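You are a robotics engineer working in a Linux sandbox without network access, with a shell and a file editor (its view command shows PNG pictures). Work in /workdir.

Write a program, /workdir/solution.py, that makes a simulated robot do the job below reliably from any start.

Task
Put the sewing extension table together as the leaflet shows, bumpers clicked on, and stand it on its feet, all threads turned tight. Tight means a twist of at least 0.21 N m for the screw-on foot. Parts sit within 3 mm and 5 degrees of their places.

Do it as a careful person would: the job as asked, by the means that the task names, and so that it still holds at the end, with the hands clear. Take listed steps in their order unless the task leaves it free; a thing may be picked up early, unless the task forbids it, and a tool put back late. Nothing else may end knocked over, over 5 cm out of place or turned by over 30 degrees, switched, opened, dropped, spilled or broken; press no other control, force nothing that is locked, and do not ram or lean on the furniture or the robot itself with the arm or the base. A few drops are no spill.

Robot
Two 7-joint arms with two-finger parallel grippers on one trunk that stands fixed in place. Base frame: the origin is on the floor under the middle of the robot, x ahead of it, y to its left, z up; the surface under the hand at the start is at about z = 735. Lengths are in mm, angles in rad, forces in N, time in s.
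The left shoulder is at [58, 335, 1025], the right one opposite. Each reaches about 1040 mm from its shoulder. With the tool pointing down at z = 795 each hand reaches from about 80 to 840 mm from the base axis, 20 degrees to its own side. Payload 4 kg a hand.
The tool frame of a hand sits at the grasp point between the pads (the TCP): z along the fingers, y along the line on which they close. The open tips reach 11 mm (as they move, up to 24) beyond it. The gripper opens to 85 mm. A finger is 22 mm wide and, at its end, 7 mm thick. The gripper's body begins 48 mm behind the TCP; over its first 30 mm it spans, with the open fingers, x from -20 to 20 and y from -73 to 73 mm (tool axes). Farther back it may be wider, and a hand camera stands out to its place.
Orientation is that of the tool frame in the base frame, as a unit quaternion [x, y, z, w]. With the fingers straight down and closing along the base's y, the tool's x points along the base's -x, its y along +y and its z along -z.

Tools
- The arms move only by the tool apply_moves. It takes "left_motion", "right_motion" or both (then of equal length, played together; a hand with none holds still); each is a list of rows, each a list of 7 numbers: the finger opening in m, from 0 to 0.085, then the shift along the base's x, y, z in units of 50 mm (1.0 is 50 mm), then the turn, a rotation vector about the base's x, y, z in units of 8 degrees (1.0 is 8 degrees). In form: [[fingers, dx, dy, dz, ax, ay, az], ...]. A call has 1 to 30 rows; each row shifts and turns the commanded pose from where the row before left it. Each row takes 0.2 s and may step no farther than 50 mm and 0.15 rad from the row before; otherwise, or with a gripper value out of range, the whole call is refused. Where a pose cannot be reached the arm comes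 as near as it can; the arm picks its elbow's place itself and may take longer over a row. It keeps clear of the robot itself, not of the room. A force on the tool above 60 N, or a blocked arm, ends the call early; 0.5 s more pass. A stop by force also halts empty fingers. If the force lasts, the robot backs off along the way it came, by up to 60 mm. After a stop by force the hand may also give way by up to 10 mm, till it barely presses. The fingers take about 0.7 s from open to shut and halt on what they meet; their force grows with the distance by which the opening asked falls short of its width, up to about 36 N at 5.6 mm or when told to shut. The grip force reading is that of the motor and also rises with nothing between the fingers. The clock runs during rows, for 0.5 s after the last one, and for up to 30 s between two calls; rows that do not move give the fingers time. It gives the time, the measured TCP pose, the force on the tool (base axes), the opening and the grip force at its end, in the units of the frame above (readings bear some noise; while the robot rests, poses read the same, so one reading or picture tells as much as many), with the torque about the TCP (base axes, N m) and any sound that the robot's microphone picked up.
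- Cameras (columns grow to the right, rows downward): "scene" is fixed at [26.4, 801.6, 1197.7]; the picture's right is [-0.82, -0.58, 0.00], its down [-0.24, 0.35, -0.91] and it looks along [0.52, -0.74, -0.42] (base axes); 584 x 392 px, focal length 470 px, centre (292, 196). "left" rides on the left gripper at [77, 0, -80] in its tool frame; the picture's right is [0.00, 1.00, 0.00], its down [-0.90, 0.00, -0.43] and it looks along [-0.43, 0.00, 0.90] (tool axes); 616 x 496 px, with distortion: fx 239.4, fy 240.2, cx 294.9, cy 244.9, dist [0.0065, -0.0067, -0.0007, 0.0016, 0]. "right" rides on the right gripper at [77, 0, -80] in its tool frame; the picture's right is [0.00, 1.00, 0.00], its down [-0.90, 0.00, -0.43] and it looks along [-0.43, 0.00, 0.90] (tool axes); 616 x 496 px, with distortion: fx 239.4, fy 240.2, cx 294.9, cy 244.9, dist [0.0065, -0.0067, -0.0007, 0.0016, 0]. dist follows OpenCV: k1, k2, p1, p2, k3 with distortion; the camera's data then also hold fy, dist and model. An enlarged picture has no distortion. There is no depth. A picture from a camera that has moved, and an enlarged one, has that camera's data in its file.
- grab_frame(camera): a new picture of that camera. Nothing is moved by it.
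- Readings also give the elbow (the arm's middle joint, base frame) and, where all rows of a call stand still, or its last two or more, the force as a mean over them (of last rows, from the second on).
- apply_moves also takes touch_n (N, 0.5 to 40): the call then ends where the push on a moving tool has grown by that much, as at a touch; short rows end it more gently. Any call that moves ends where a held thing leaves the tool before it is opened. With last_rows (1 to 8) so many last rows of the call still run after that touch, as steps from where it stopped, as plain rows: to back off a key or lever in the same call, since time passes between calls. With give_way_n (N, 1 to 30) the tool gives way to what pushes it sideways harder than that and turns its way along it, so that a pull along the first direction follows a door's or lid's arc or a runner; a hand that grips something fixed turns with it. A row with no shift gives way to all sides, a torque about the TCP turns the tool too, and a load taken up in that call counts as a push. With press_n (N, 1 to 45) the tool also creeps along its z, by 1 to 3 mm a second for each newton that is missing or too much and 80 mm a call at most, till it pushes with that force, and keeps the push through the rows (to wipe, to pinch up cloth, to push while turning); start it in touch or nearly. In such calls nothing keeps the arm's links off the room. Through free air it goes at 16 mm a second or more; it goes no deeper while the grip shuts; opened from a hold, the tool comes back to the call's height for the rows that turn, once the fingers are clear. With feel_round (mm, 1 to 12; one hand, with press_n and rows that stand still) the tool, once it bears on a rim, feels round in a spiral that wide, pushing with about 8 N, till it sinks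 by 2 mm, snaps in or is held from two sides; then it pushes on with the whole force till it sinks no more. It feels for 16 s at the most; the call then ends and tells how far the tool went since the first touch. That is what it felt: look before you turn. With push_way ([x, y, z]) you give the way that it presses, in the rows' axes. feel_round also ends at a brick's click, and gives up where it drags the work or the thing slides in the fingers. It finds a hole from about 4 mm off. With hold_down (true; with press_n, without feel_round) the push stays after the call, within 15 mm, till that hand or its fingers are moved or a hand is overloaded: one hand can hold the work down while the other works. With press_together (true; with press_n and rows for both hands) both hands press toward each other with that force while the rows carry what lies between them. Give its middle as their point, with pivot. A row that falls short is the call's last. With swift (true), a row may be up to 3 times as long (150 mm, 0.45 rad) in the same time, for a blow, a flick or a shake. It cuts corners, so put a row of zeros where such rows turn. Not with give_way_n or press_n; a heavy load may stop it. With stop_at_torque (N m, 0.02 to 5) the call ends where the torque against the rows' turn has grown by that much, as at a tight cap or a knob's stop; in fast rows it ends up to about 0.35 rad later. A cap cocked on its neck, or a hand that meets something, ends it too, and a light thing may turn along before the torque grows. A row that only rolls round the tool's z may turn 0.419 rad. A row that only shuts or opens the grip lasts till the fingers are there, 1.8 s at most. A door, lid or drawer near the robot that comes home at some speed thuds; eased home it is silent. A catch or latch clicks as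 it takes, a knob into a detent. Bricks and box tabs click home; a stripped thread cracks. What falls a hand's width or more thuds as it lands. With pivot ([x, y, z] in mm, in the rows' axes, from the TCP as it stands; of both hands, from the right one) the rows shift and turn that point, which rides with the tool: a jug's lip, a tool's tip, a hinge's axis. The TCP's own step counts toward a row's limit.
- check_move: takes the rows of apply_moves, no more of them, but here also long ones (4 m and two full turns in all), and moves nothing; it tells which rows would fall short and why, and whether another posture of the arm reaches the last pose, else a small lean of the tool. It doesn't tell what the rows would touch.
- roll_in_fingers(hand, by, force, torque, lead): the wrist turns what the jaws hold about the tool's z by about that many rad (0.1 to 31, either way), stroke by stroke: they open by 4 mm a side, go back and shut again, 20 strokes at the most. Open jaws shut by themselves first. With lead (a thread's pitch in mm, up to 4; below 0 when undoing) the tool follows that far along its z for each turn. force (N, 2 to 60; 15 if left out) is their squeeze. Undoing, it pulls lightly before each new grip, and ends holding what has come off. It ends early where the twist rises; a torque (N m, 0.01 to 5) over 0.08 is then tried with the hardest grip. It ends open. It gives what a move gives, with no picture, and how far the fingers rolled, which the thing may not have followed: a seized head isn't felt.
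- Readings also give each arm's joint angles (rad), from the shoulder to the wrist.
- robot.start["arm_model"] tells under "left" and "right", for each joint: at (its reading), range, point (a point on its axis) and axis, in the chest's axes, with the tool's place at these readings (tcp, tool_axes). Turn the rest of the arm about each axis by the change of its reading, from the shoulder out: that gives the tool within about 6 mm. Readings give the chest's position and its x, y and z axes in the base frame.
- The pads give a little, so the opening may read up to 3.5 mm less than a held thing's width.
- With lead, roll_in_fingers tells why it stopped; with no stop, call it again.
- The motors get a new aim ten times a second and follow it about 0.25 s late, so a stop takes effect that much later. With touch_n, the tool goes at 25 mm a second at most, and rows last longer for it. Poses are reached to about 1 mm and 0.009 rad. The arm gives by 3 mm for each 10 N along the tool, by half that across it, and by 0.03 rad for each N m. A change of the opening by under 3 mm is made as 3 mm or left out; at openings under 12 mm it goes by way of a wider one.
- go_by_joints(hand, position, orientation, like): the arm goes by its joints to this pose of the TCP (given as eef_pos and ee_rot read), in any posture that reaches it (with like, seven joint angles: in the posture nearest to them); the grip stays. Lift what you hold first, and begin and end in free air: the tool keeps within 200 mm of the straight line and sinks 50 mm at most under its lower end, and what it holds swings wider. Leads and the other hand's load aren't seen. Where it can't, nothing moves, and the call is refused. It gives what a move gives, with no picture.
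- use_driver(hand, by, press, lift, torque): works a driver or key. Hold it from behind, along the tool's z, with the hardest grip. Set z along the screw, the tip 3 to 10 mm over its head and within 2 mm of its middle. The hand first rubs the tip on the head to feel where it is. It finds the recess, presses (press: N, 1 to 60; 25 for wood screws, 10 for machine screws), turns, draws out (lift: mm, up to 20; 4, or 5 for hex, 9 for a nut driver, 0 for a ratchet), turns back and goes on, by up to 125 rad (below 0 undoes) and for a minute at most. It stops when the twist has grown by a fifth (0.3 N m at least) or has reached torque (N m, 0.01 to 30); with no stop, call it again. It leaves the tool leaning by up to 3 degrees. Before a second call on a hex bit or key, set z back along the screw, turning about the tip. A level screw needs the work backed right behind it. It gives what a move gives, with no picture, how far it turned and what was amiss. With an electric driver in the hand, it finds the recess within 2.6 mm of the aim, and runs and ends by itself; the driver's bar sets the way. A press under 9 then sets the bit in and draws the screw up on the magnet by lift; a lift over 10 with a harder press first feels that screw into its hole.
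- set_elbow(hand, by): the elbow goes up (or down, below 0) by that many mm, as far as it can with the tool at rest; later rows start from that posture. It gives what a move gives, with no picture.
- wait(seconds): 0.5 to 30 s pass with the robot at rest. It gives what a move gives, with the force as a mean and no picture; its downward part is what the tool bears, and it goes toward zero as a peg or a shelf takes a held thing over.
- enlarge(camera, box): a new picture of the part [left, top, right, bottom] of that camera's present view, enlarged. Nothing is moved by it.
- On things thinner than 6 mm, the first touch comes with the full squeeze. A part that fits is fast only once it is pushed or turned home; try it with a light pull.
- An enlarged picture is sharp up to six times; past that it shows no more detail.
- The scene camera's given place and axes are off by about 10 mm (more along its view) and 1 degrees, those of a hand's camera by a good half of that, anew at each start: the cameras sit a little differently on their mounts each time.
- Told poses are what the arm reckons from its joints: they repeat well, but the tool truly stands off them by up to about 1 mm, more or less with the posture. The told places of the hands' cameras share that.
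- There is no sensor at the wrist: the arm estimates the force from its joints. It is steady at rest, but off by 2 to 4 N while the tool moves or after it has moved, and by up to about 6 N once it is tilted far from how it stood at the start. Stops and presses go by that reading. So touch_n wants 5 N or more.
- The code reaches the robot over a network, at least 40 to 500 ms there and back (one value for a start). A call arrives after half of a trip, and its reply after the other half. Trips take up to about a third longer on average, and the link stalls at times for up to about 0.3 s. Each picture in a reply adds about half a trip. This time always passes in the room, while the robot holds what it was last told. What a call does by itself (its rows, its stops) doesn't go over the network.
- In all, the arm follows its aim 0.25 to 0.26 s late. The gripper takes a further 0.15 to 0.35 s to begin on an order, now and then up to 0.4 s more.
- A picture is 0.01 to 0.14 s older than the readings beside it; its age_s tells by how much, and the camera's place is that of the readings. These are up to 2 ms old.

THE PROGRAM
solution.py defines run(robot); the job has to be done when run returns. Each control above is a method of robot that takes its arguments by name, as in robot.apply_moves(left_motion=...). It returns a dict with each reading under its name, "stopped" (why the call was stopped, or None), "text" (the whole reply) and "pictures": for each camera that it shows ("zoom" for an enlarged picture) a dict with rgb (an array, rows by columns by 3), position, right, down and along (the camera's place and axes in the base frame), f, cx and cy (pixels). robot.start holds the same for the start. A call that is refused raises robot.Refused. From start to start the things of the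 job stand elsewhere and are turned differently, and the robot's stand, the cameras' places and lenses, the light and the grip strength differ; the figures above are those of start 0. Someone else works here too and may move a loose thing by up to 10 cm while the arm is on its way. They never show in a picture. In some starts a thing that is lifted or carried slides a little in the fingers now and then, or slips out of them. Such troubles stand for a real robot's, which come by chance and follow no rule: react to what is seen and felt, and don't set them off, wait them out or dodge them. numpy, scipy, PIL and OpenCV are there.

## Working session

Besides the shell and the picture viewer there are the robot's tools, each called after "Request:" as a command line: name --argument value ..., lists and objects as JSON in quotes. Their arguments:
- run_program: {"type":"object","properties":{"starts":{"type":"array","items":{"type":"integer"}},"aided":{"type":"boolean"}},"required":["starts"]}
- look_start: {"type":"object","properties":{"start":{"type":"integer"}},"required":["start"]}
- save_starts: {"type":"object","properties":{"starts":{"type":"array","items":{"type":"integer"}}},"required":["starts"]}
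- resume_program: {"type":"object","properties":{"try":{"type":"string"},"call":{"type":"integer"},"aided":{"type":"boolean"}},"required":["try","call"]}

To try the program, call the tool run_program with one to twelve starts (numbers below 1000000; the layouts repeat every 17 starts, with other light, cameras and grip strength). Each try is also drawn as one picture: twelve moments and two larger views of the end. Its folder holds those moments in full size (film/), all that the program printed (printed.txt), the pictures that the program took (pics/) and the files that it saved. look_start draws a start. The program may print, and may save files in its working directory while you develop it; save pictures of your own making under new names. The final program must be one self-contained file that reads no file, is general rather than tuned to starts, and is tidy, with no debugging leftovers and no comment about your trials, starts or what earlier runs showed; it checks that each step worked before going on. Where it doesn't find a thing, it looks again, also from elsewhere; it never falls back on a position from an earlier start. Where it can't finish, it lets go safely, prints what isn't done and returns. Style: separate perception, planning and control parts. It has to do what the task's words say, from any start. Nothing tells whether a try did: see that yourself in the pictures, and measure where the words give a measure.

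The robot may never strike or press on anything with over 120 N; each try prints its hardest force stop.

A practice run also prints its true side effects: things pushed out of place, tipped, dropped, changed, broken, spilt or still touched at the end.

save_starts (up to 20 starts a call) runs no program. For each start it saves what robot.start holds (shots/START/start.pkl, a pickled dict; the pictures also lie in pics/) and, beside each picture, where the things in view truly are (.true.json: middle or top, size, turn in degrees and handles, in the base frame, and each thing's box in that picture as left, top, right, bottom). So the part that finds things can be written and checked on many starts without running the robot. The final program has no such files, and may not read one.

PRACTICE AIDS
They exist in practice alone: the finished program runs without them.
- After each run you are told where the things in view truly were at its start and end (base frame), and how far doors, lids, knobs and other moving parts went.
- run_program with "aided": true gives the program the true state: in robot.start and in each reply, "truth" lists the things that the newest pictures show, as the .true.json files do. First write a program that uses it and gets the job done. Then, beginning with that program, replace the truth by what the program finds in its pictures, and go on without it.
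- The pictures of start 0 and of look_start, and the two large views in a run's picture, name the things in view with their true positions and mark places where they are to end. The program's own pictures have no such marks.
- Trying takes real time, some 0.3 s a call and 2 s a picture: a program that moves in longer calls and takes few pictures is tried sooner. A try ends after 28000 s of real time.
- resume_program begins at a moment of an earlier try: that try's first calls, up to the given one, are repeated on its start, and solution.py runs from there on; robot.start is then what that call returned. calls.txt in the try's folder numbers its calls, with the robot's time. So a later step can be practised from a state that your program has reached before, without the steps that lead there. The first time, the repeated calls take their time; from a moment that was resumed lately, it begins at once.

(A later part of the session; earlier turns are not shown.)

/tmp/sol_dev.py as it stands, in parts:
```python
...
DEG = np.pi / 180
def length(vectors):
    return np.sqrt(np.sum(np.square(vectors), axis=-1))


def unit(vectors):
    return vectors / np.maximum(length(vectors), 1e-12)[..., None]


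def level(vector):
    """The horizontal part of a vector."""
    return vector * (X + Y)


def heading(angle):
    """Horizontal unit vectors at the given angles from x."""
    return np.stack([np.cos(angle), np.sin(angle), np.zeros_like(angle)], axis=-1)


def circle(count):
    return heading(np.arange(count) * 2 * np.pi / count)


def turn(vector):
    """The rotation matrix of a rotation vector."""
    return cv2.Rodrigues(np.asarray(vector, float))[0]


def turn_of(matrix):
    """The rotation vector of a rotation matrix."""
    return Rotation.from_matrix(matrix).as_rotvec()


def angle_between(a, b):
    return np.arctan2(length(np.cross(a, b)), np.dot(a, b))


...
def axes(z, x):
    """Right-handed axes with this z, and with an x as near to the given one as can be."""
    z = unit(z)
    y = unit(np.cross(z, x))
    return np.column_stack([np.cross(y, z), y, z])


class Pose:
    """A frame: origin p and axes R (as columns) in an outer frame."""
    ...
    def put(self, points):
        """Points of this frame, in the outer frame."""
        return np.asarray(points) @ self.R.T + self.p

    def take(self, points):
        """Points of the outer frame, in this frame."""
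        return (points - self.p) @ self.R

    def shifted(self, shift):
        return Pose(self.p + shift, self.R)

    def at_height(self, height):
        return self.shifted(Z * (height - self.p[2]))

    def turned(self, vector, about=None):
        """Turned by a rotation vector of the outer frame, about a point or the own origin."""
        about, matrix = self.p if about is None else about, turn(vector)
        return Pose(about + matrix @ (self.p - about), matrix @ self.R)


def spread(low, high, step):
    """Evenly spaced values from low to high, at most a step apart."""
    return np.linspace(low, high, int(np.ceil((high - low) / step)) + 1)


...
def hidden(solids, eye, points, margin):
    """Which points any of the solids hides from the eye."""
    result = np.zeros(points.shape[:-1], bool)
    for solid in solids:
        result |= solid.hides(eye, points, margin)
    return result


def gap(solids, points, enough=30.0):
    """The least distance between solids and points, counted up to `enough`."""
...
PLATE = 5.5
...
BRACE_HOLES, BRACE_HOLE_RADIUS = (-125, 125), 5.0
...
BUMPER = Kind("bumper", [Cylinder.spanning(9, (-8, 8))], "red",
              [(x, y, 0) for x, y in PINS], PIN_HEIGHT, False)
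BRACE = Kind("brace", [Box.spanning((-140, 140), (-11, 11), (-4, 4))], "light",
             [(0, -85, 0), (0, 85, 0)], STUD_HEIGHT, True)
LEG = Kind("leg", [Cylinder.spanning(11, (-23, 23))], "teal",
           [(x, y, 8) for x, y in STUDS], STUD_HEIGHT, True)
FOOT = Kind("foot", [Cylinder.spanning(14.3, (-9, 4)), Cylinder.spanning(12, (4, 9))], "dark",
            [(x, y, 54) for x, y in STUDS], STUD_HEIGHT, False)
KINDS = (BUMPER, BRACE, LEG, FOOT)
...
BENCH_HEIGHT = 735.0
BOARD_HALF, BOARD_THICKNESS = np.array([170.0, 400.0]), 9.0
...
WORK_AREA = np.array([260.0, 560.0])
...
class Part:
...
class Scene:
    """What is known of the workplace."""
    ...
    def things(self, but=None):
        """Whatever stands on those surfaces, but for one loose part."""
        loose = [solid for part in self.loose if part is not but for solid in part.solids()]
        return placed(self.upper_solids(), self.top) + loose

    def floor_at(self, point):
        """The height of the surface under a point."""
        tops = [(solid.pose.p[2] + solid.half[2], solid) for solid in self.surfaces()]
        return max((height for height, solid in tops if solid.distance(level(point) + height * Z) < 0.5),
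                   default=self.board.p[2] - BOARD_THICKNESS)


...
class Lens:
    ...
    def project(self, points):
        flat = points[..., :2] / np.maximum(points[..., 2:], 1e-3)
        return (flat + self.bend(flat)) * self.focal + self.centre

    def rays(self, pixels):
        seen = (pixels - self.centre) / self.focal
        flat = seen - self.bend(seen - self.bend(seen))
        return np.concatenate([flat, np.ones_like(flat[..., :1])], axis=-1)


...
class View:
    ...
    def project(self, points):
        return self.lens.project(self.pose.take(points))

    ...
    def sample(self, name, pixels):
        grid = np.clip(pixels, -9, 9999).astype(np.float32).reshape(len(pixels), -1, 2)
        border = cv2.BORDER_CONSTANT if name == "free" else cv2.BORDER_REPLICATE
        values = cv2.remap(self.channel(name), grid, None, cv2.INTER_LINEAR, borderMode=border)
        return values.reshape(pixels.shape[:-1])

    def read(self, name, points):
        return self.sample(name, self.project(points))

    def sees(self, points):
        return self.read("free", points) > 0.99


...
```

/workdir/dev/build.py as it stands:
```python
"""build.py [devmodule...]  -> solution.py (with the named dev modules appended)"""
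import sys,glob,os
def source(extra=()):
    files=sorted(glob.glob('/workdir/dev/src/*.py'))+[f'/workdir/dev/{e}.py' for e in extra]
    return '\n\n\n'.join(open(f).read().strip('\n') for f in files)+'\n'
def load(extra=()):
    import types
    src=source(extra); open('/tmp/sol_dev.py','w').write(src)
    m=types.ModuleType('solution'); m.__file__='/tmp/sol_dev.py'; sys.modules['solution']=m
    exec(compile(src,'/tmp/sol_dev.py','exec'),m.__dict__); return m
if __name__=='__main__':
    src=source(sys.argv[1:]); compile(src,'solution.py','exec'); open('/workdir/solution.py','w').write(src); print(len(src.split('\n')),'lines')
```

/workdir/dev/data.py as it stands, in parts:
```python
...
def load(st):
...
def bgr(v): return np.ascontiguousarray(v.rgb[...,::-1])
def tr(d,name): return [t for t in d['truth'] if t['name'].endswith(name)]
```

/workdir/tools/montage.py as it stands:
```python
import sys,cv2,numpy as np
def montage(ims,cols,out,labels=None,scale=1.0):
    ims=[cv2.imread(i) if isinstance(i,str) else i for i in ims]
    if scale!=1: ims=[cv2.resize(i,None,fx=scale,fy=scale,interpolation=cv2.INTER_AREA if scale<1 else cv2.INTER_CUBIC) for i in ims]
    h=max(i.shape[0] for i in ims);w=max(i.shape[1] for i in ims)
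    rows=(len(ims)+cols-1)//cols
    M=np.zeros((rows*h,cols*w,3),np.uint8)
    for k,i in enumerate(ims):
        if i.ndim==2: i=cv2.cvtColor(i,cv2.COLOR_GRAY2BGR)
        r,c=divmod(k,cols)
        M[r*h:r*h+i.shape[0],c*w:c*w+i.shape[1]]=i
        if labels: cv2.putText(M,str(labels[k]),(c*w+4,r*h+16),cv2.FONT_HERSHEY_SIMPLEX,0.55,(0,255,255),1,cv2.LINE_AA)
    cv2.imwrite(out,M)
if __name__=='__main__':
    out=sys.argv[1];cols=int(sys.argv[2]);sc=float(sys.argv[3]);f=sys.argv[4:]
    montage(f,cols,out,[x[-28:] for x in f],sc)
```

View /workdir/view/m.png

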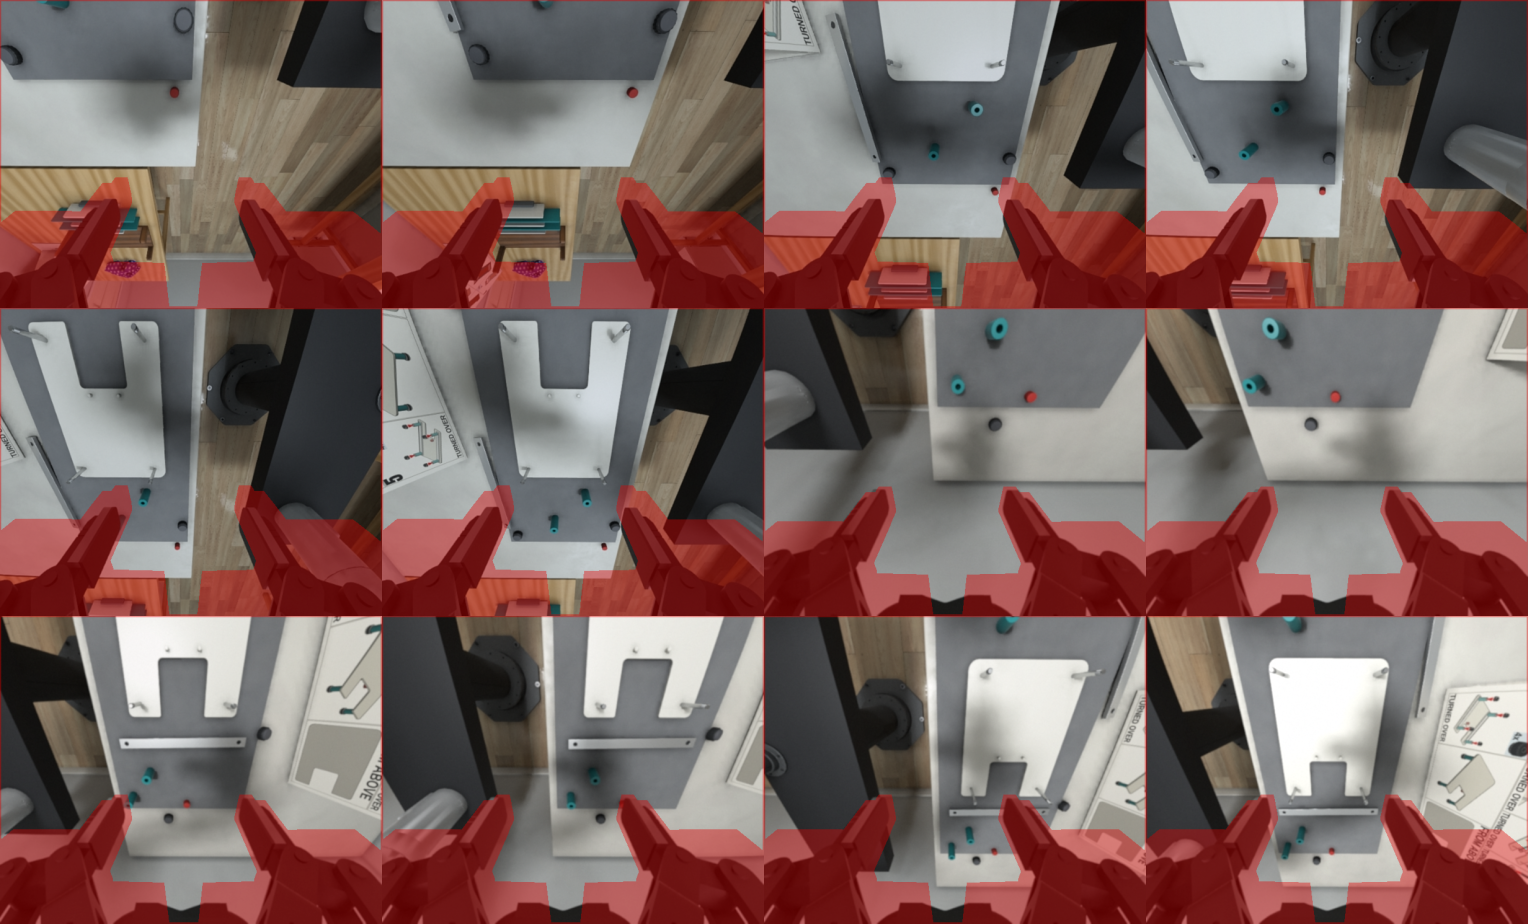

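```bash
cd /workdir/dev/src && cat > 22_fitting.py <<'EOF'
# ======================================================================================
# Perception: fitting shapes to the edges in pictures
# ======================================================================================

FREE, FIXED = 1e3, 1e-3
ANY_POSE = (FREE, FREE, FREE, 1, 1, 1)
ON_A_FLOOR = (FREE, FREE, FIXED, FIXED, FIXED, 1)
LEAST_CONTRAST = {"light": 0.04, "dark": 0.08, "red": 0.1, "teal": 0.07}


def straight_edges(corners, step, trim):
    """Points and outward normals round an anticlockwise polygon, its corners left out."""
    corners = np.column_stack([corners, np.zeros(len(corners))])
    points, outward = [], []
    for a, b in zip(corners, np.roll(corners, -1, axis=0)):
        run = spread(trim, length(b - a) - trim, step)
        points += list(a + run[:, None] * unit(b - a))
        outward += [np.cross(unit(b - a), Z)] * len(run)
    return np.array(points), np.array(outward)


def rectangle(x, y):
    return [(-x, -y), (x, -y), (x, y), (-x, y)]


@dataclass
class Slab:
    """A flat shape, known by the outline of the face that is turned to the camera."""

    points: np.ndarray
    outward: np.ndarray
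    faces: tuple
    tint: str
    signed: bool        # whether it always has more of its tint than what lies round it
    with_walls: bool    # whether edges count that have their wall in view

    def edges(self, eye):
        """Points on the edges that show from the eye, their directions and outward normals."""
        keep = self.with_walls | (np.sum((eye - self.points) * self.outward, axis=1) < 0)
        face = max(self.faces) if eye[2] > np.mean(self.faces) else min(self.faces)
        return self.points[keep] + face * Z, np.cross(Z, self.outward[keep]), self.outward[keep]


@dataclass
class Turned:
    """A round shape made of cylinders on one axis, known by its silhouette."""

    solids: list
    tint: str
    signed: bool = True

    def edges(self, eye):
        found, ring = [], circle(40)
        for solid in self.solids:
            radius, _, half = solid.half
            pieces = []
            for end in (-1, 1):
                rim = solid.pose.p + radius * ring + end * half * Z
                wall_shows = np.sum((eye - rim) * ring, axis=1) > 0
                keep = wall_shows != (end * (eye - rim)[:, 2] > 0)
                pieces.append(np.stack([rim, np.cross(Z, ring), ring + end * Z], axis=1)[keep])
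            if length(level(eye)) > radius:
                aside = np.arccos(radius / length(level(eye)))
                count = int(2 * half * length(level(unit(eye))) / 2)
                heights = (np.arange(count) + 0.5) * 2 * half / max(count, 1) - half
                for normal in heading(np.arctan2(eye[1], eye[0]) + np.array([-aside, aside])):
                    side = solid.pose.p + radius * normal + heights[:, None] * Z
                    pieces.append(np.stack(np.broadcast_arrays(side, Z, normal), axis=1))
            pieces = np.vstack(pieces)
            others = [other for other in self.solids if other is not solid]
            found.append(pieces[~hidden(others, eye, eye + 2 * (pieces[:, 0] - eye), 0)])
        return np.vstack(found).transpose(1, 0, 2)


def brace_shape():
    points, outward = straight_edges(rectangle(140, 11), 4, 3)
    holes = [x * X + BRACE_HOLE_RADIUS * circle(16) for x in BRACE_HOLES]
    return Slab(np.vstack([points] + holes), np.vstack([outward] + [-circle(16)] * 2), (-4, 4), "light", False, True)


TOP_OUTLINE = [(-150, -110), (150, -110), (150, -45), (50, -45), (50, 45), (150, 45), (150, 110), (-150, 110)]
TOP_SHAPE = Slab(*straight_edges(TOP_OUTLINE, 4, 16), (-PLATE, 0), "light", True, False)
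BOARD_SHAPE = Slab(*straight_edges(rectangle(*BOARD_HALF), 10, 8), (-BOARD_THICKNESS, 0), "dark", True, False)
SHAPES = {kind: brace_shape() if kind is BRACE else Turned(kind.solids, kind.tint) for kind in KINDS}


@dataclass
class Sightings:
    """Edges that were found in one view: each is a plane through the camera's centre."""

    view: View
    points: np.ndarray      # on the shape, in its frame
    planes: np.ndarray      # normals, in the camera's frame
    contrast: np.ndarray
    grain: np.ndarray
    sought: int

    def misses(self, pose):
        return np.sum(self.view.pose.take(pose.put(self.points)) * self.planes, axis=1)


def sight_edges(shape, pose, view, reach, screens):
    """Looks for the shape's edges within `reach` of where its pose puts them."""
    eye = view.pose.p
    local, along, outward = shape.edges(pose.take(eye))
    points = pose.put(local)
    if len(points) == 0:
        return None
    shows = view.sees(points)
    shows[shows] = ~hidden(screens, eye, points[shows] + 2 * unit(eye - points[shows]), 1.0)
    if shows.sum() < 5:
        return None
    local, points, along, outward = local[shows], points[shows], along[shows] @ pose.R.T, outward[shows] @ pose.R.T
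    pixels, grain = view.project(points), view.grain(points)
    tangent = unit(view.project(points + 0.1 * along) - pixels)
    normal = tangent[:, ::-1] * (1, -1)
    normal *= np.sign(np.sum((view.project(points + 0.1 * outward) - pixels) * normal, axis=1))[:, None]

    step, counts = np.maximum(reach / grain / 8, 0.6), np.arange(-13, 14)
    width = np.clip(1 / grain, 1, 4)[:, None, None] * np.array([-1, -0.5, 0, 0.5, 1])
    grid = (pixels[:, None, None] + normal[:, None, None] * (step[:, None] * counts)[..., None, None]
            + tangent[:, None, None] * width[..., None])
    profile = view.sample(shape.tint, grid).mean(axis=-1)
    slope = -5 * ndimage.gaussian_filter1d(profile, 1.4, axis=1, order=1)[:, 2:-2]
    slope = slope if shape.signed else abs(slope)
    before, here, after, counts = slope[:, :-2], slope[:, 1:-1], slope[:, 2:], counts[3:-3]
    nearness = np.exp(-(counts * step[:, None] / np.maximum(reach / grain, 2)[:, None]) ** 2)
    merit = np.sqrt(np.maximum(here, 0)) * nearness * (here >= before) * (here > after)
    best = np.arange(len(merit)), merit.argmax(axis=1)
    before, here, after = before[best], here[best], after[best]
    offset = counts[best[1]] + 0.5 * (before - after) / np.minimum(before - 2 * here + after, -1e-9)
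    good = (merit[best] > 0) & (here > LEAST_CONTRAST[shape.tint])
    found = (pixels + normal * (offset * step)[:, None])[good]
    planes = unit(np.cross(view.lens.rays(found), view.lens.rays(found + tangent[good])))
    return Sightings(view, local[good], planes, here[good], grain[good], len(points))


@dataclass
class Fit:
    pose: Pose
    match: float = 0.0      # the share of the edges in view that were found where the pose puts them
    contrast: float = 0.0   # their mean contrast, in units of the least that counts
    count: int = 0
    doubt: float = FREE     # how loosely the edges pin down the shape's middle


def fit_shape(shape, guess, views, reaches, freedom, screens=(), camera=None):
    """Moves a shape from a guess until its edges lie on those in the pictures.

    `freedom` is how far it may shift and turn along its own axes. A camera that is given has its
    mounting error fitted too.
    """
    stiffness = np.diag(np.r_[freedom, [8, 8, 8, 0.03, 0.03, 0.03] if camera else []] ** -2.0)
    change = np.r_[np.zeros(6), np.r_[camera.error.p, turn_of(camera.error.R)] if camera else []]
    pose = guess
    for reach in reaches:
        sightings = [s for s in (sight_edges(shape, pose, view, reach, screens) for view in views) if s]
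        if not sightings:
            return Fit(pose)
        for _ in range(3):
            normal, pull = stiffness.copy(), -stiffness @ change
            for s in sightings:
                eye, points, misses = s.view.pose, pose.put(s.points), s.misses(pose)
                planes = s.planes @ eye.R.T
                slopes = [planes @ guess.R, np.cross(points - pose.p, planes) @ guess.R]
                if camera:
                    slopes += [-s.planes, -np.cross(eye.take(points), s.planes)]
                slopes = np.hstack(slopes)
                weights = 0.1 / (np.maximum(reach / 5, 0.08 + 0.25 * s.grain) ** 2 + misses ** 2)
                normal += slopes.T @ (slopes * weights[:, None])
                pull -= slopes.T @ (weights * misses)
            change += np.linalg.solve(normal, pull)
            pose = guess @ Pose(change[:3], turn(change[3:6]))
            if camera:
                camera.error = Pose(change[6:9], turn(change[9:]))
    near = [abs(s.misses(pose)) < 0.45 + 0.5 * s.grain for s in sightings]
    count, sought = sum(n.sum() for n in near), sum(s.sought for s in sightings)
    contrast = sum(np.sqrt(s.contrast[n] / LEAST_CONTRAST[shape.tint]).sum() for s, n in zip(sightings, near))
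    doubt = np.sqrt(np.linalg.eigvalsh(np.linalg.inv(normal)[:3, :3]).max())
    return Fit(pose, count / sought, (contrast / sought) ** 2, int(count), doubt)
EOF
cat > 24_searching.py <<'EOF'
# ======================================================================================
# Perception: searching the bench
# ======================================================================================

class Plan:
    """A level grid over the bench, on to which pictures are laid."""

    def __init__(self, centre, half, step):
        xs, ys = (np.arange(-h, h + step / 2, step) for h in half)
        self.points = centre.put(np.stack(np.meshgrid(xs, ys, [0.0], indexing="ij"), axis=-1)[:, :, 0])
        self.centre, self.step = centre, step

    def blend(self, views, tint, rise, respond):
        """The mean response of the views at a height above the grid, and how many see each point."""
        total, count = 0.0, 0.0
        for view in views:
            pixels = view.project(self.points + rise * Z)
            free = cv2.erode(view.sample("free", pixels), np.ones((5, 5)))[..., None]
            total = total + free * np.atleast_3d(respond(view.sample(tint, pixels)))
            count = count + free
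        return total / (count + 0.5), count[..., 0]


def search_outline(shape, views, height, yaws):
    """The level pose at a height where a shape's outline best matches the pictures."""
    plan, kernel_half = Plan(Pose((480, 50, height)), (440, 720), 4.0), int(length(shape.points).max() / 4) + 2

    def rise(image):
        slopes = np.stack(np.gradient(cv2.GaussianBlur(image, (0, 0), 1.2)), axis=-1)
        return slopes / (length(slopes)[..., None] + 0.02)

    slopes = plan.blend(views, shape.tint, 0, rise)[0].astype(np.float32)
    best = (-np.inf, None)
    for yaw in yaws:
        matrix = turn(yaw * Z)
        cells = tuple(np.round(shape.points @ matrix.T / plan.step).astype(int)[:, :2].T + kernel_half)
        score = 0
        for axis in range(2):
            kernel = np.zeros((2 * kernel_half + 1,) * 2, np.float32)
            kernel[cells] = -(shape.outward @ matrix.T)[:, axis]
            score = score + cv2.filter2D(slopes[..., axis], -1, kernel, borderType=cv2.BORDER_CONSTANT)
        if score.max() > best[0]:
            best = (score.max(), Pose(plan.points[np.unravel_index(score.argmax(), score.shape)], matrix))
    return best[1]


def find_board(views):
    guess = search_outline(BOARD_SHAPE, views, BENCH_HEIGHT + BOARD_THICKNESS, np.arange(-30, 31, 1.5) * DEG)
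    return fit_shape(BOARD_SHAPE, guess, views, (14, 10, 7, 5), ON_A_FLOOR)


def find_top(views, height):
    guess = search_outline(TOP_SHAPE, views, height, np.arange(0, 360, 3) * DEG)
    return fit_shape(TOP_SHAPE, guess, views, (14, 10, 7, 5), ON_A_FLOOR)


def calibrate(camera, top, views):
    """Finds how a camera sits on its mount, and its colour cast, from views of the top."""
    fit = fit_shape(TOP_SHAPE, top, views, (12, 8, 5, 3, 2, 1, 1), (FREE, FREE, 3, 0.002, 0.002, 1), camera=camera)
    face, colours = fit.pose.put([(x, y, 0) for x in range(-100, 21, 20) for y in range(-60, 61, 20)]), []
    for view in views:
        columns, rows = view.project(face)[view.sees(face)].round().astype(int).T
        colours += [colour / colour.mean() for colour in view.rgb[rows, columns] if 60 < colour.max() < 245]
    if colours:
        camera.white = np.median(colours, axis=0).astype(np.float32)
    return fit


def find_spots(plan, views, tint, radius, rises, most):
    """The points, strongest first, where the views agree on a spot of a tint and size."""
    def stand_out(image):
        inner, outer = (cv2.GaussianBlur(image, (0, 0), scale * radius / plan.step) for scale in (0.5, 1.1))
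        return np.tanh((inner - outer) / LEAST_CONTRAST[tint])

    volume = np.array([plan.blend(views, tint, rise, stand_out)[0][..., 0] for rise in rises])
    strength, layer = volume.max(axis=0), volume.argmax(axis=0)
    peaks = (strength > 0.1) & (strength == ndimage.maximum_filter(strength, int(3 * radius / plan.step)))
    points = plan.points[peaks] + np.array(rises)[layer[peaks], None] * Z
    return points[np.argsort(-strength[peaks])[:most]]
EOF
cat > /tmp/t.py <<'EOF'
import sys; sys.path.insert(0,'/workdir/dev')
from data import *
def yaw(p): return np.degrees(np.arctan2(p.x[1],p.x[0]))
def sh(f): return f'{f.pose.p} yaw {yaw(f.pose):.2f} tilt {np.degrees(f.pose.z[:2])} m {f.match:.2f} c {f.contrast:.1f} n {f.count} d {f.doubt:.2f}'
for st in map(int,sys.argv[1:]):
    d=load(st); t=time.time()
    b=find_board(d['survey']); t1=time.time(); top=find_top(d['survey'],749.5); t2=time.time()
    print(st,'board',sh(b),tr(d,'board')[0]['centre'],tr(d,'board')[0]['yaw']); print('  top',sh(top),tr(d,'top')[0]['centre'],tr(d,'top')[0]['yaw'],'%.1f %.1f'%(t1-t,t2-t1))
    for s,c in d['cams'].items():
        G=[g for g in d['calib'] if g[0].camera is c]
        for name,V in (('wide',[g[0] for g in G]),('all',[v for g in G for v in g])):
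            c.error=Pose(); t=time.time(); f=calibrate(c,top.pose,V)
            print('  ',s,name,sh(f),'| err',c.error.p,np.degrees(turn_of(c.error.R)),'%.1f'%(time.time()-t))
        e=np.array([fit_shape(TOP_SHAPE,f.pose,g,(1,1),ON_A_FLOOR).pose.p-f.pose.p for g in G])
        e2=np.array([fit_shape(TOP_SHAPE,f.pose,g[:1],(1,1),ON_A_FLOOR).pose.p-f.pose.p for g in G])
        print('     scatter',e.std(0)[:2],'wide-zoom',(e-e2).std(0)[:2],c.white)
EOF
python3 /tmp/t.py 0 13 9 6
```

```text
0 board [530.4  59.2 744. ] yaw -0.42 tilt [-0.   -0.02] m 0.32 c 0.4 n 375 d 0.35 [530.0, 50.0, 739.0] -90.0
  top [530.26  57.81 749.5 ] yaw -90.18 tilt [-0.01 -0.  ] m 0.17 c 0.7 n 188 d 0.33 [530.0, 50.0, 778.0] -90.0 0.6 0.9
   left wide [530.34  50.38 749.47] yaw -89.92 tilt [-0.11 -0.04] m 0.99 c 25.1 n 1583 d 0.12 | err [ 1.51 -8.96 10.95] [ 0.14  0.29 -0.43] 0.1
   left all [530.34  50.36 749.33] yaw -89.93 tilt [-0.11 -0.05] m 0.99 c 24.5 n 2944 d 0.07 | err [ 1.54 -8.95 10.92] [ 0.12  0.28 -0.41] 0.5
     scatter [0.1 0.1] wide-zoom [0.06 0.16] [0.98 1.01 1.01]
   right wide [529.47  50.52 749.36] yaw -89.99 tilt [-0.03 -0.01] m 0.99 c 22.6 n 1477 d 0.16 | err [0.31 0.34 7.12] [-0.85  0.14 -0.26] 0.2
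   right all [529.48  50.55 749.05] yaw -90.00 tilt [-0.02 -0.  ] m 0.99 c 21.8 n 2733 d 0.09 | err [0.19 0.18 7.04] [-0.9   0.16 -0.24] 0.5
     scatter [0.06 0.06] wide-zoom [0.11 0.21] [1.01 1.01 0.98]
13 board [535.4  147.51 744.  ] yaw -0.58 tilt [ 0.02 -0.06] m 0.16 c 0.2 n 188 d 0.55 [530.0, 150.0, 739.0] -90.0
  top [590.67 111.67 749.5 ] yaw 81.30 tilt [-0.01 -0.01] m 0.40 c 3.4 n 411 d 0.30 [596.0, 105.0, 778.0] 81.0 0.6 0.9
   left wide [595.41 105.07 750.01] yaw 81.68 tilt [0.15 0.04] m 0.98 c 26.8 n 1595 d 0.15 | err [-4.48 -3.16  0.37] [ 0.51 -0.05 -0.35] 0.1
   left all [595.46 105.09 749.97] yaw 81.59 tilt [0.18 0.05] m 0.98 c 26.2 n 2926 d 0.09 | err [-4.55 -3.24  0.33] [ 0.48 -0.06 -0.25] 0.4
     scatter [0.07 0.13] wide-zoom [0.08 0.07] [1.03 1.02 0.95]
   right wide [595.71 106.05 748.91] yaw 81.22 tilt [ 0.11 -0.01] m 0.98 c 26.8 n 1602 d 0.17 | err [-2.01 -1.08 -7.09] [ 0.45 -0.23 -0.49] 0.1
   right all [595.75 105.98 748.88] yaw 81.16 tilt [ 0.14 -0.03] m 0.99 c 26.6 n 2940 d 0.10 | err [-2.1  -1.21 -7.23] [ 0.41 -0.23 -0.44] 0.4
     scatter [0.04 0.09] wide-zoom [0.05 0.13] [1.02 1.02 0.96]
9 board [394.31 141.92 744.  ] yaw 2.90 tilt [-0.02 -0.03] m 0.25 c 0.3 n 289 d 0.49 [391.0, 140.0, 739.0] -88.0
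  top [389.01 147.46 749.5 ] yaw -88.07 tilt [-0.01  0.01] m 0.47 c 4.3 n 442 d 0.27 [391.0, 140.0, 778.0] -88.0 0.6 0.9
   left wide [390.47 141.12 749.97] yaw -88.02 tilt [ 0.03 -0.04] m 0.99 c 20.0 n 1608 d 0.15 | err [-1.13 -0.94 -5.99] [ 0.59 -0.14 -0.3 ] 0.1
   left all [390.45 141.13 749.83] yaw -88.03 tilt [ 0.04 -0.05] m 0.99 c 20.1 n 3055 d 0.08 | err [-1.15 -1.19 -6.28] [ 0.52 -0.13 -0.29] 0.4
     scatter [0.17 0.12] wide-zoom [0.04 0.23] [0.98 1.01 1.02]
   right wide [390.45 140.12 748.63] yaw -88.31 tilt [ 0.06 -0.1 ] m 0.99 c 21.3 n 1528 d 0.15 | err [-4.36  2.39  1.65] [ 0.42 -0.59 -0.14] 0.1
   right all [390.45 140.16 748.35] yaw -88.24 tilt [ 0.05 -0.09] m 0.99 c 21.5 n 2923 d 0.09 | err [-4.36  2.06  1.51] [ 0.34 -0.56 -0.2 ] 0.4
     scatter [0.13 0.16] wide-zoom [0.14 0.28] [0.96 1.01 1.04]
6 board [384.96 -36.66 744.  ] yaw 0.46 tilt [-0.01  0.02] m 0.37 c 0.8 n 402 d 0.45 [385.0, -36.0, 739.0] -89.0
  top [382.59 -36.09 749.5 ] yaw -90.86 tilt [-0.01  0.01] m 0.31 c 2.6 n 263 d 0.31 [385.0, -36.0, 778.0] -89.0 0.6 0.9
   left wide [385.25 -35.87 749.9 ] yaw -89.08 tilt [0.09 0.09] m 0.99 c 26.4 n 1605 d 0.13 | err [2.26 0.71 0.49] [ 0.18 -0.03 -0.14] 0.1
   left all [385.26 -35.85 749.79] yaw -89.07 tilt [0.11 0.11] m 0.99 c 26.4 n 2830 d 0.08 | err [2.21 0.77 0.38] [ 0.17 -0.01 -0.15] 0.4
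     scatter [0.06 0.09] wide-zoom [0.1  0.08] [1.   1.01 0.99]
   right wide [384.91 -35.77 749.15] yaw -89.08 tilt [0.07 0.07] m 0.99 c 27.4 n 1558 d 0.13 | err [ 2.72 -0.21  8.35] [0.47 0.05 0.03] 0.1
   right all [384.93 -35.78 749.02] yaw -89.09 tilt [0.1  0.09] m 0.99 c 27.8 n 2881 d 0.07 | err [ 2.66 -0.38  8.27] [0.42 0.06 0.05] 0.4
     scatter [0.07 0.09] wide-zoom [0.08 0.13] [1.03 1.01 0.96]
```

```bash
cd /workdir && cat >> dev/data.py <<'EOF'
def yaw(p): return np.degrees(np.arctan2(p.x[1],p.x[0]))
def sh(f): return f'{f.pose.p} z {f.pose.z} m {f.match:.2f} c {f.contrast:.1f} n {f.count} d {f.doubt:.2f}'
def prep(st):
    d=load(st); b=find_board(d['survey']); top=find_top(d['survey'],749.5); tops=[]
    for s,c in d['cams'].items(): tops.append(calibrate(c,top.pose,[v for g in d['calib'] if g[0].camera is c for v in g]).pose)
    for v in d['survey']+[v for g in d['calib'] for v in g]: v.channels={}
    scene=Scene(); scene.top=fit_shape(TOP_SHAPE,top.pose,d['survey'],(8,4,2),ON_A_FLOOR).pose
    f=fit_shape(BOARD_SHAPE,b.pose,d['survey'],(14,8,4,3),ON_A_FLOOR); scene.board=f.pose; d['bfit']=f
    return d,scene
def draw(v,shape,pose,im=None,col=(0,255,255)):
    im=bgr(v) if im is None else im
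    P=pose.put(shape.edges(pose.take(v.pose.p))[0])
    for u in v.project(P): cv2.circle(im,tuple(int(round(x*4)) for x in np.clip(u,-999,9999)),3,col,-1,cv2.LINE_AA,2)
    return im
EOF
cat > /tmp/t.py <<'EOF'
import sys; sys.path.insert(0,'/workdir/dev')
from data import *
for st in map(int,sys.argv[1:]):
    d,scene=prep(st); print(st,'board',sh(d['bfit']),yaw(scene.board))
    V=d['survey']+[g[0] for g in d['calib']][::3]*0
    plan=Plan(scene.board,WORK_AREA,2.0)
    for k,tint,r,rises in ((BUMPER,'red',9,(-1,8)),(LEG,'teal',11,(2,13,24)),(FOOT,'dark',14,(-2,7)),(BRACE,'dark',5,(-1,3,8,13))):
        t=time.time(); P=find_spots(plan,V,tint,r,rises,60); o=[]
        for T in tr(d,k.name):
            c=np.array(T['centre']); cs=[c] if k is not BRACE else [c+4*Z+s*125*heading(T['yaw']*DEG) for s in (-1,1)]
            for c in cs:
                i=length(P-c).argmin(); o.append(f'#{i} {np.round(P[i]-c)}')
        print('  ',k.name,len(P),'%.1fs'%(time.time()-t),*o)
EOF
python3 /tmp/t.py 0 13 9 6
```

```text
0 board [530.25  50.66 744.  ] z [ 0. -0.  1.] m 0.81 c 3.0 n 948 d 0.21 -0.07388532578113513
   bumper 57 0.4s #0 [-1.  2.  1.] #1 [-0. -1. -1.]
   leg 48 0.6s #3 [ -4.   2. -21.] #1 [-2.  2.  1.] #2 [ -1.  -0. -10.] #0 [-2. -4.  0.]
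   foot 60 0.4s #7 [ 10.   4. -10.] #0 [-1.  8. -3.] #6 [ -7.  -2. -10.] #13 [-9.  2.  1.]
   brace 60 0.7s #10 [1. 1. 4.] #8 [-2. -0. -2.] #13 [-1.  0. -0.] #33 [-1.  1. -0.]
13 board [529.5  149.72 744.  ] z [ 0. -0.  1.] m 0.41 c 1.1 n 489 d 0.30 0.0821890791936196
   bumper 50 0.3s #1 [-6. -1.  8.] #0 [ 1. -1. -1.]
   leg 54 0.5s #2 [-2.  5.  1.] #1 [  2.   3. -22.] #0 [-4.  2.  2.] #3 [  1.   1. -22.]
   foot 60 0.3s #1 [ -2. -12. -11.] #5 [ -8.   1. -12.] #6 [-10.  -6.  -2.] #27 [ -2.   9. -12.]
   brace 60 0.6s #3 [-4. -0.  1.] #23 [-4.  1. -5.] #13 [-1. -1. -0.] #0 [-0. -0.  0.]
9 board [390.87 140.09 744.  ] z [-0. -0.  1.] m 0.72 c 2.4 n 846 d 0.27 1.9534200805240804
   bumper 60 0.3s #0 [-3.  1.  0.] #1 [-1. -3. -0.]
   leg 43 0.5s #2 [-1.  3.  1.] #0 [ 0. -0.  1.] #3 [12.  1.  1.] #1 [0. 1. 1.]
   foot 60 0.3s #13 [ -4. -12.  -2.] #15 [ 10.  -3. -11.] #17 [  0. -11. -11.] #16 [ -1.   9. -11.]
   brace 60 0.6s #34 [  24. -149.    0.] #19 [-2.  0.  0.] #0 [-0.  1. -0.] #1 [-0.  1. -0.]
6 board [385.49 -36.13 744.  ] z [0. 0. 1.] m 0.78 c 3.4 n 865 d 0.27 0.895602495870589
   bumper 60 0.3s #0 [-4. -2. -9.] #1 [-2. -1.  0.]
   leg 55 0.5s #2 [-7.  1.  1.] #0 [  1.   0. -21.] #3 [-3.  2. 10.] #1 [-2. -1.  1.]
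   foot 60 0.3s #10 [  1. -10. -11.] #29 [ -7.   6. -11.] #6 [  9.  -4. -11.] #9 [ 5. 11. -2.]
   brace 60 0.6s #0 [-1. -0. -0.] #7 [-0. -0. -0.] #16 [ 1. -1.  0.] #26 [ 0. -0.  0.]
```

```bash
cd /workdir && cat > /tmp/t.py <<'EOF'
import sys; sys.path.insert(0,'/workdir/dev')
from data import *
ims=[]
for st in (13,9):
    d,scene=prep(st); V=d['survey']
    plan=Plan(scene.board,WORK_AREA,1.5)
    im=plan.blend(V,'light',7,lambda x:x); cnt=im[1]; im=im[0][...,0]*(cnt+.5)/np.maximum(cnt,1)
    ims.append(np.uint8(np.clip(im*130,0,255))); ims.append(np.uint8(np.clip(cnt*30,0,255)))
montage(ims,2,'/workdir/view/m.png')
cr=[]
for st in (13,9):
    d,scene=prep(st); V=d['survey']
    for T in tr(d,'foot')[:3]:
        c=np.array(T['centre']); vs=[v for v in V if v.sees(c[None])[0]][:5]
        for v in vs:
            u=v.project(c); cr.append(cv2.resize(cv2.getRectSubPix(bgr(v),(50,50),tuple(map(float,u))),(150,150),interpolation=cv2.INTER_CUBIC))
        cr+=[cr[-1]*0]*(5-len(vs))
a=cv2.imread('/workdir/view/m.png'); montage(cr,10,'/workdir/view/m2.png'); b=cv2.imread('/workdir/view/m2.png')
w=min(a.shape[1],b.shape[1]); cv2.imwrite('/workdir/view/m.png',np.vstack([a[:,:w],b[:,:w]]))
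EOF
python3 /tmp/t.py
```

```text
(no output)
```

View /workdir/view/m.png

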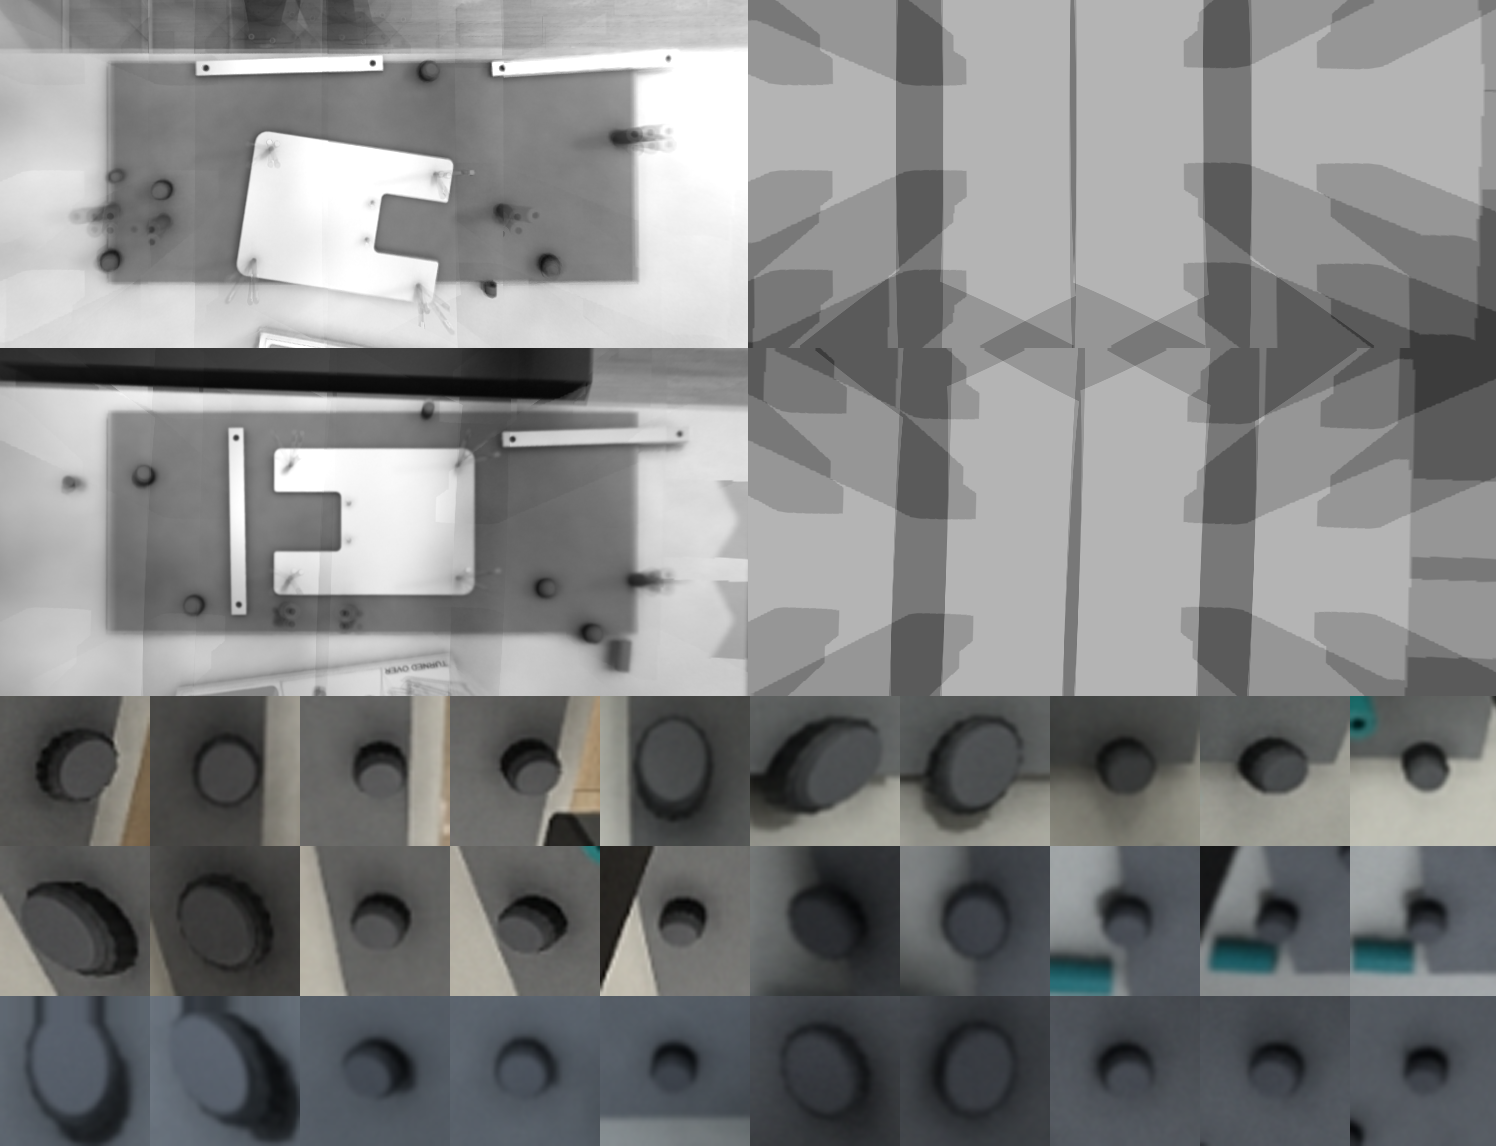

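```bash
cd /workdir/dev/src && python3 - <<'EOF'
s=open('24_searching.py').read()
s=s[:s.index('def find_spots')]+'''def find_spots(plan, views, tint, radius, rises, most):
    """The points, strongest first, where the views agree on a spot of a tint and size."""
    span = 2 * int(1.4 * radius / plan.step) + 1
    disc = cv2.getStructuringElement(cv2.MORPH_ELLIPSE, (2 * int(radius / plan.step) + 1,) * 2).astype(np.float32)

    def stand_out(image):
        excess = cv2.morphologyEx(image, cv2.MORPH_TOPHAT, np.ones((span, span), np.uint8))
        return cv2.filter2D(np.tanh(excess / (5 * LEAST_CONTRAST[tint])), -1, disc / disc.sum())

    volume = np.array([plan.blend(views, tint, rise, stand_out)[0][..., 0] for rise in rises])
    strength, layer = volume.max(axis=0), volume.argmax(axis=0)
    strength = cv2.GaussianBlur(strength, (0, 0), 0.25 * radius / plan.step)
    peaks = (strength > 0.1) & (strength == ndimage.maximum_filter(strength, span))
    points = plan.points[peaks] + np.array(rises)[layer[peaks], None] * Z
    return points[np.argsort(-strength[peaks])[:most]]


def resting_poses(scene, kind, point):
    """The ways in which a round part may rest near a point, each with its freedom."""
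    ups = (Z,) if len(kind.solids) == 1 else (Z, -Z)
    floors = {round(scene.floor_at(point + shift), 1) for shift in 12 * circle(8)}
    for floor in floors:
        for up in ups:
            yield Pose(point, axes(up, X)).at_height(floor + kind.height / 2), (FREE, FREE, 0.5, 0.02, 0.02, 1)
        for way in circle(8)[:4 * len(ups)]:
            yield Pose(point, axes(way, Z)).at_height(floor + kind.width / 2), (0.5, FREE, FREE, 1, 0.03, 1)
    if len(floors) > 1:
        downhill = unit(-sum(way * scene.floor_at(point + 15 * way) for way in circle(16)))
        for up in ups:
            tipped = Pose(point, axes(up, downhill)).turned(30 * DEG * np.cross(Z, downhill))
            yield tipped.at_height(np.mean(list(floors)) + 0.6 * kind.height), (FREE, FREE, 3, 0.1, 0.15, 1)


def merit(fit):
    return fit.match * fit.contrast ** 0.25 if fit.count > 15 else 0.0


def recognise(scene, kind, point, views, reaches):
    """The best fit of a round part near a point."""
    views = sorted((view for view in views if view.sees(point[None])[0]), key=lambda view: view.grain(point))[:5]
    return max((fit_shape(SHAPES[kind], guess, views, reaches, freedom)
                for guess, freedom in resting_poses(scene, kind, point)), key=merit)


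def find_round_parts(scene, plan, views, kind, wanted):
    rises = np.array([-BOARD_THICKNESS, 0]) + min(kind.width, kind.height) / 2
    spots = find_spots(plan, views, kind.tint, kind.width / 2, rises, 3 * wanted + 4)
    return [recognise(scene, kind, spot, views, (9, 6, 3, 2)) for spot in spots if gap(scene.things(), spot[None]) > 4]


def find_braces(plan, views):
    """Fits a brace to each pair of dark spots that lie as far apart as its holes."""
    spots, fits = find_spots(plan, views, "dark", BRACE_HOLE_RADIUS, (-1, 3, 8, 13), 120), []
    for a, b in itertools.combinations(spots, 2):
        if abs(length(b - a) - np.ptp(BRACE_HOLES)) < 4:
            guess = Pose((a + b) / 2, axes(np.cross(b - a, np.cross(Z, b - a)), b - a)).shifted(-BRACE.height / 2 * Z)
            near = [view for view in views if view.sees(guess.p[None])[0]]
            if fit_shape(SHAPES[BRACE], guess, near, (3,), (3, 3, 2, 0.01, 0.02, 0.02)).match > 0.25:
                fits.append(fit_shape(SHAPES[BRACE], guess, views, (4, 3, 2, 2), (5, 5, 5, 0.3, 0.1, 0.1)))
    return fits
'''
open('24_searching.py','w').write(s)
EOF
cat > /tmp/t.py <<'EOF'
import sys; sys.path.insert(0,'/workdir/dev')
from data import *
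for st in map(int,sys.argv[1:]):
    d,scene=prep(st); V=d['survey']; print('==',st)
    plan=Plan(scene.board,WORK_AREA,2.0)
    for k in KINDS:
        t=time.time(); n=len(k.places); F=find_braces(plan,V) if k is BRACE else find_round_parts(scene,plan,V,k,n)
        T=tr(d,k.name); C=np.array([x['centre'] for x in T]); o=[]
        for j,f in sorted(enumerate(F),key=lambda f:-merit(f[1]))[:n+2]:
            i=length(C-f.pose.p).argmin(); e=f.pose.p-C[i]
            good=length(e)<15
            o.append(f'#{j} {merit(f):.2f}/{f.match:.2f} '+(f'e{length(e):.1f} t{np.degrees(angle_between(f.pose.z,Z)):.0f}/{T[i]["tilt"]:.0f}' if good else 'FALSE'))
            if good: scene.loose.append(Part(k,f.pose))
        print(' ',k.name,len(F),'%.1fs'%(time.time()-t),' | '.join(o))
EOF
python3 /tmp/t.py 0 13 9 6
```

```text
== 0
  bumper 2 0.5s #1 1.27/0.85 e0.6 t0/0 | #0 0.42/0.41 e8.8 t0/0
  brace 19 2.1s #3 1.91/0.95 e1.0 t4/0 | #6 1.75/0.93 e1.0 t13/15 | #7 0.57/0.47 e6.0 t11/15 | #5 0.52/0.45 FALSE
  leg 7 1.0s #2 1.50/0.97 e1.1 t0/0 | #3 1.27/0.92 e0.9 t0/0 | #1 1.02/0.79 e0.5 t1/0 | #0 0.39/0.41 e8.8 t1/0 | #5 0.03/0.09 FALSE | #4 0.03/0.08 FALSE
  foot 7 1.9s #1 1.54/0.92 e1.7 t32/27 | #0 1.40/0.85 e0.7 t0/0 | #2 1.36/0.84 e1.4 t0/0 | #3 1.28/0.83 e0.6 t0/0 | #5 0.27/0.34 FALSE | #4 0.25/0.31 FALSE
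== 13
  bumper 2 0.5s #1 0.81/0.62 e3.1 t90/90 | #0 0.50/0.45 e8.5 t0/0
  brace 13 1.8s #0 1.72/0.82 e0.2 t2/0 | #2 0.71/0.45 e3.2 t2/0 | #4 0.39/0.35 e3.7 t3/0 | #1 0.36/0.32 FALSE
  leg 11 1.8s #3 0.79/0.63 e2.9 t0/0 | #1 0.56/0.51 e3.2 t0/0 | #2 0.51/0.47 e9.4 t1/0 | #0 0.36/0.37 e8.6 t0/0 | #4 0.04/0.10 FALSE | #8 0.04/0.10 FALSE
  foot 9 2.7s #0 1.30/0.83 e4.1 t94/0 | #5 0.94/0.72 e4.3 t92/0 | #2 0.81/0.61 e1.2 t0/0 | #1 0.79/0.57 e3.6 t180/0 | #7 0.28/0.32 FALSE | #8 0.22/0.27 FALSE
== 9
  bumper 5 0.8s #1 1.00/0.73 e1.2 t0/0 | #0 0.94/0.71 e1.1 t0/0 | #2 0.09/0.20 FALSE | #4 0.05/0.13 FALSE
  brace 6 1.3s #0 2.06/0.96 e1.7 t3/0 | #1 1.83/0.92 e1.5 t1/0 | #4 0.43/0.43 FALSE | #2 0.33/0.32 e6.8 t5/0
  leg 7 1.0s #3 1.02/0.77 e1.5 t91/90 | #2 0.97/0.74 e2.1 t0/0 | #0 0.97/0.75 e0.7 t1/0 | #1 0.93/0.74 e0.3 t1/0 | #6 0.04/0.08 FALSE | #4 0.04/0.09 FALSE
  foot 14 3.3s #13 1.08/0.75 e1.4 t180/0 | #8 0.38/0.35 FALSE | #7 0.36/0.32 FALSE | #6 0.33/0.30 FALSE | #10 0.33/0.30 FALSE | #9 0.32/0.32 FALSE
== 6
  bumper 10 1.0s #0 1.54/0.96 e0.6 t0/0 | #1 1.27/0.85 e0.7 t0/0 | #7 0.05/0.12 FALSE | #6 0.05/0.12 FALSE
  brace 27 2.0s #2 2.16/0.98 e1.0 t2/0 | #6 1.63/0.91 e0.4 t0/0 | #23 0.61/0.56 FALSE | #21 0.59/0.54 FALSE
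  leg 16 1.8s #1 1.32/0.90 e1.5 t1/0 | #2 1.22/0.89 e1.6 t0/0 | #0 1.20/0.84 e0.3 t0/0 | #3 1.03/0.78 e1.2 t0/0 | #4 0.09/0.18 FALSE | #12 0.08/0.14 FALSE
  foot 14 3.0s #8 0.52/0.43 FALSE | #0 0.47/0.40 FALSE | #2 0.46/0.38 FALSE | #5 0.42/0.35 FALSE | #9 0.42/0.35 FALSE | #1 0.40/0.36 FALSE
```

```bash
cd /workdir && sed -i 's/FREE, FIXED = 1e3, 1e-3/FREE, FIXED = 1e3, 1e-6/' dev/src/22_fitting.py && cp /tmp/t.py /tmp/surv.py && cat > /tmp/t.py <<'EOF'
import sys; sys.path.insert(0,'/workdir/dev')
from data import *
ims=[]
for st in (6,9):
    d,scene=prep(st); V=d['survey']
    plan=Plan(scene.board,WORK_AREA,2)
    def r1(image):
        ex=cv2.morphologyEx(image,cv2.MORPH_TOPHAT,np.ones((21,21),np.uint8)); return np.tanh(ex/.4)
    def r2(image):
        ex=cv2.morphologyEx(image,cv2.MORPH_TOPHAT,np.ones((21,21),np.uint8)); return ex
    for r in (r1,r2):
        im=plan.blend(V,'dark',7,r)[0][...,0]; ims.append(cv2.resize(np.uint8(np.clip(im*255,0,255)),None,fx=1.3,fy=1.3))
montage(ims,2,'/workdir/view/m.png')
EOF
python3 /tmp/t.py
```

```text
(no output)
```

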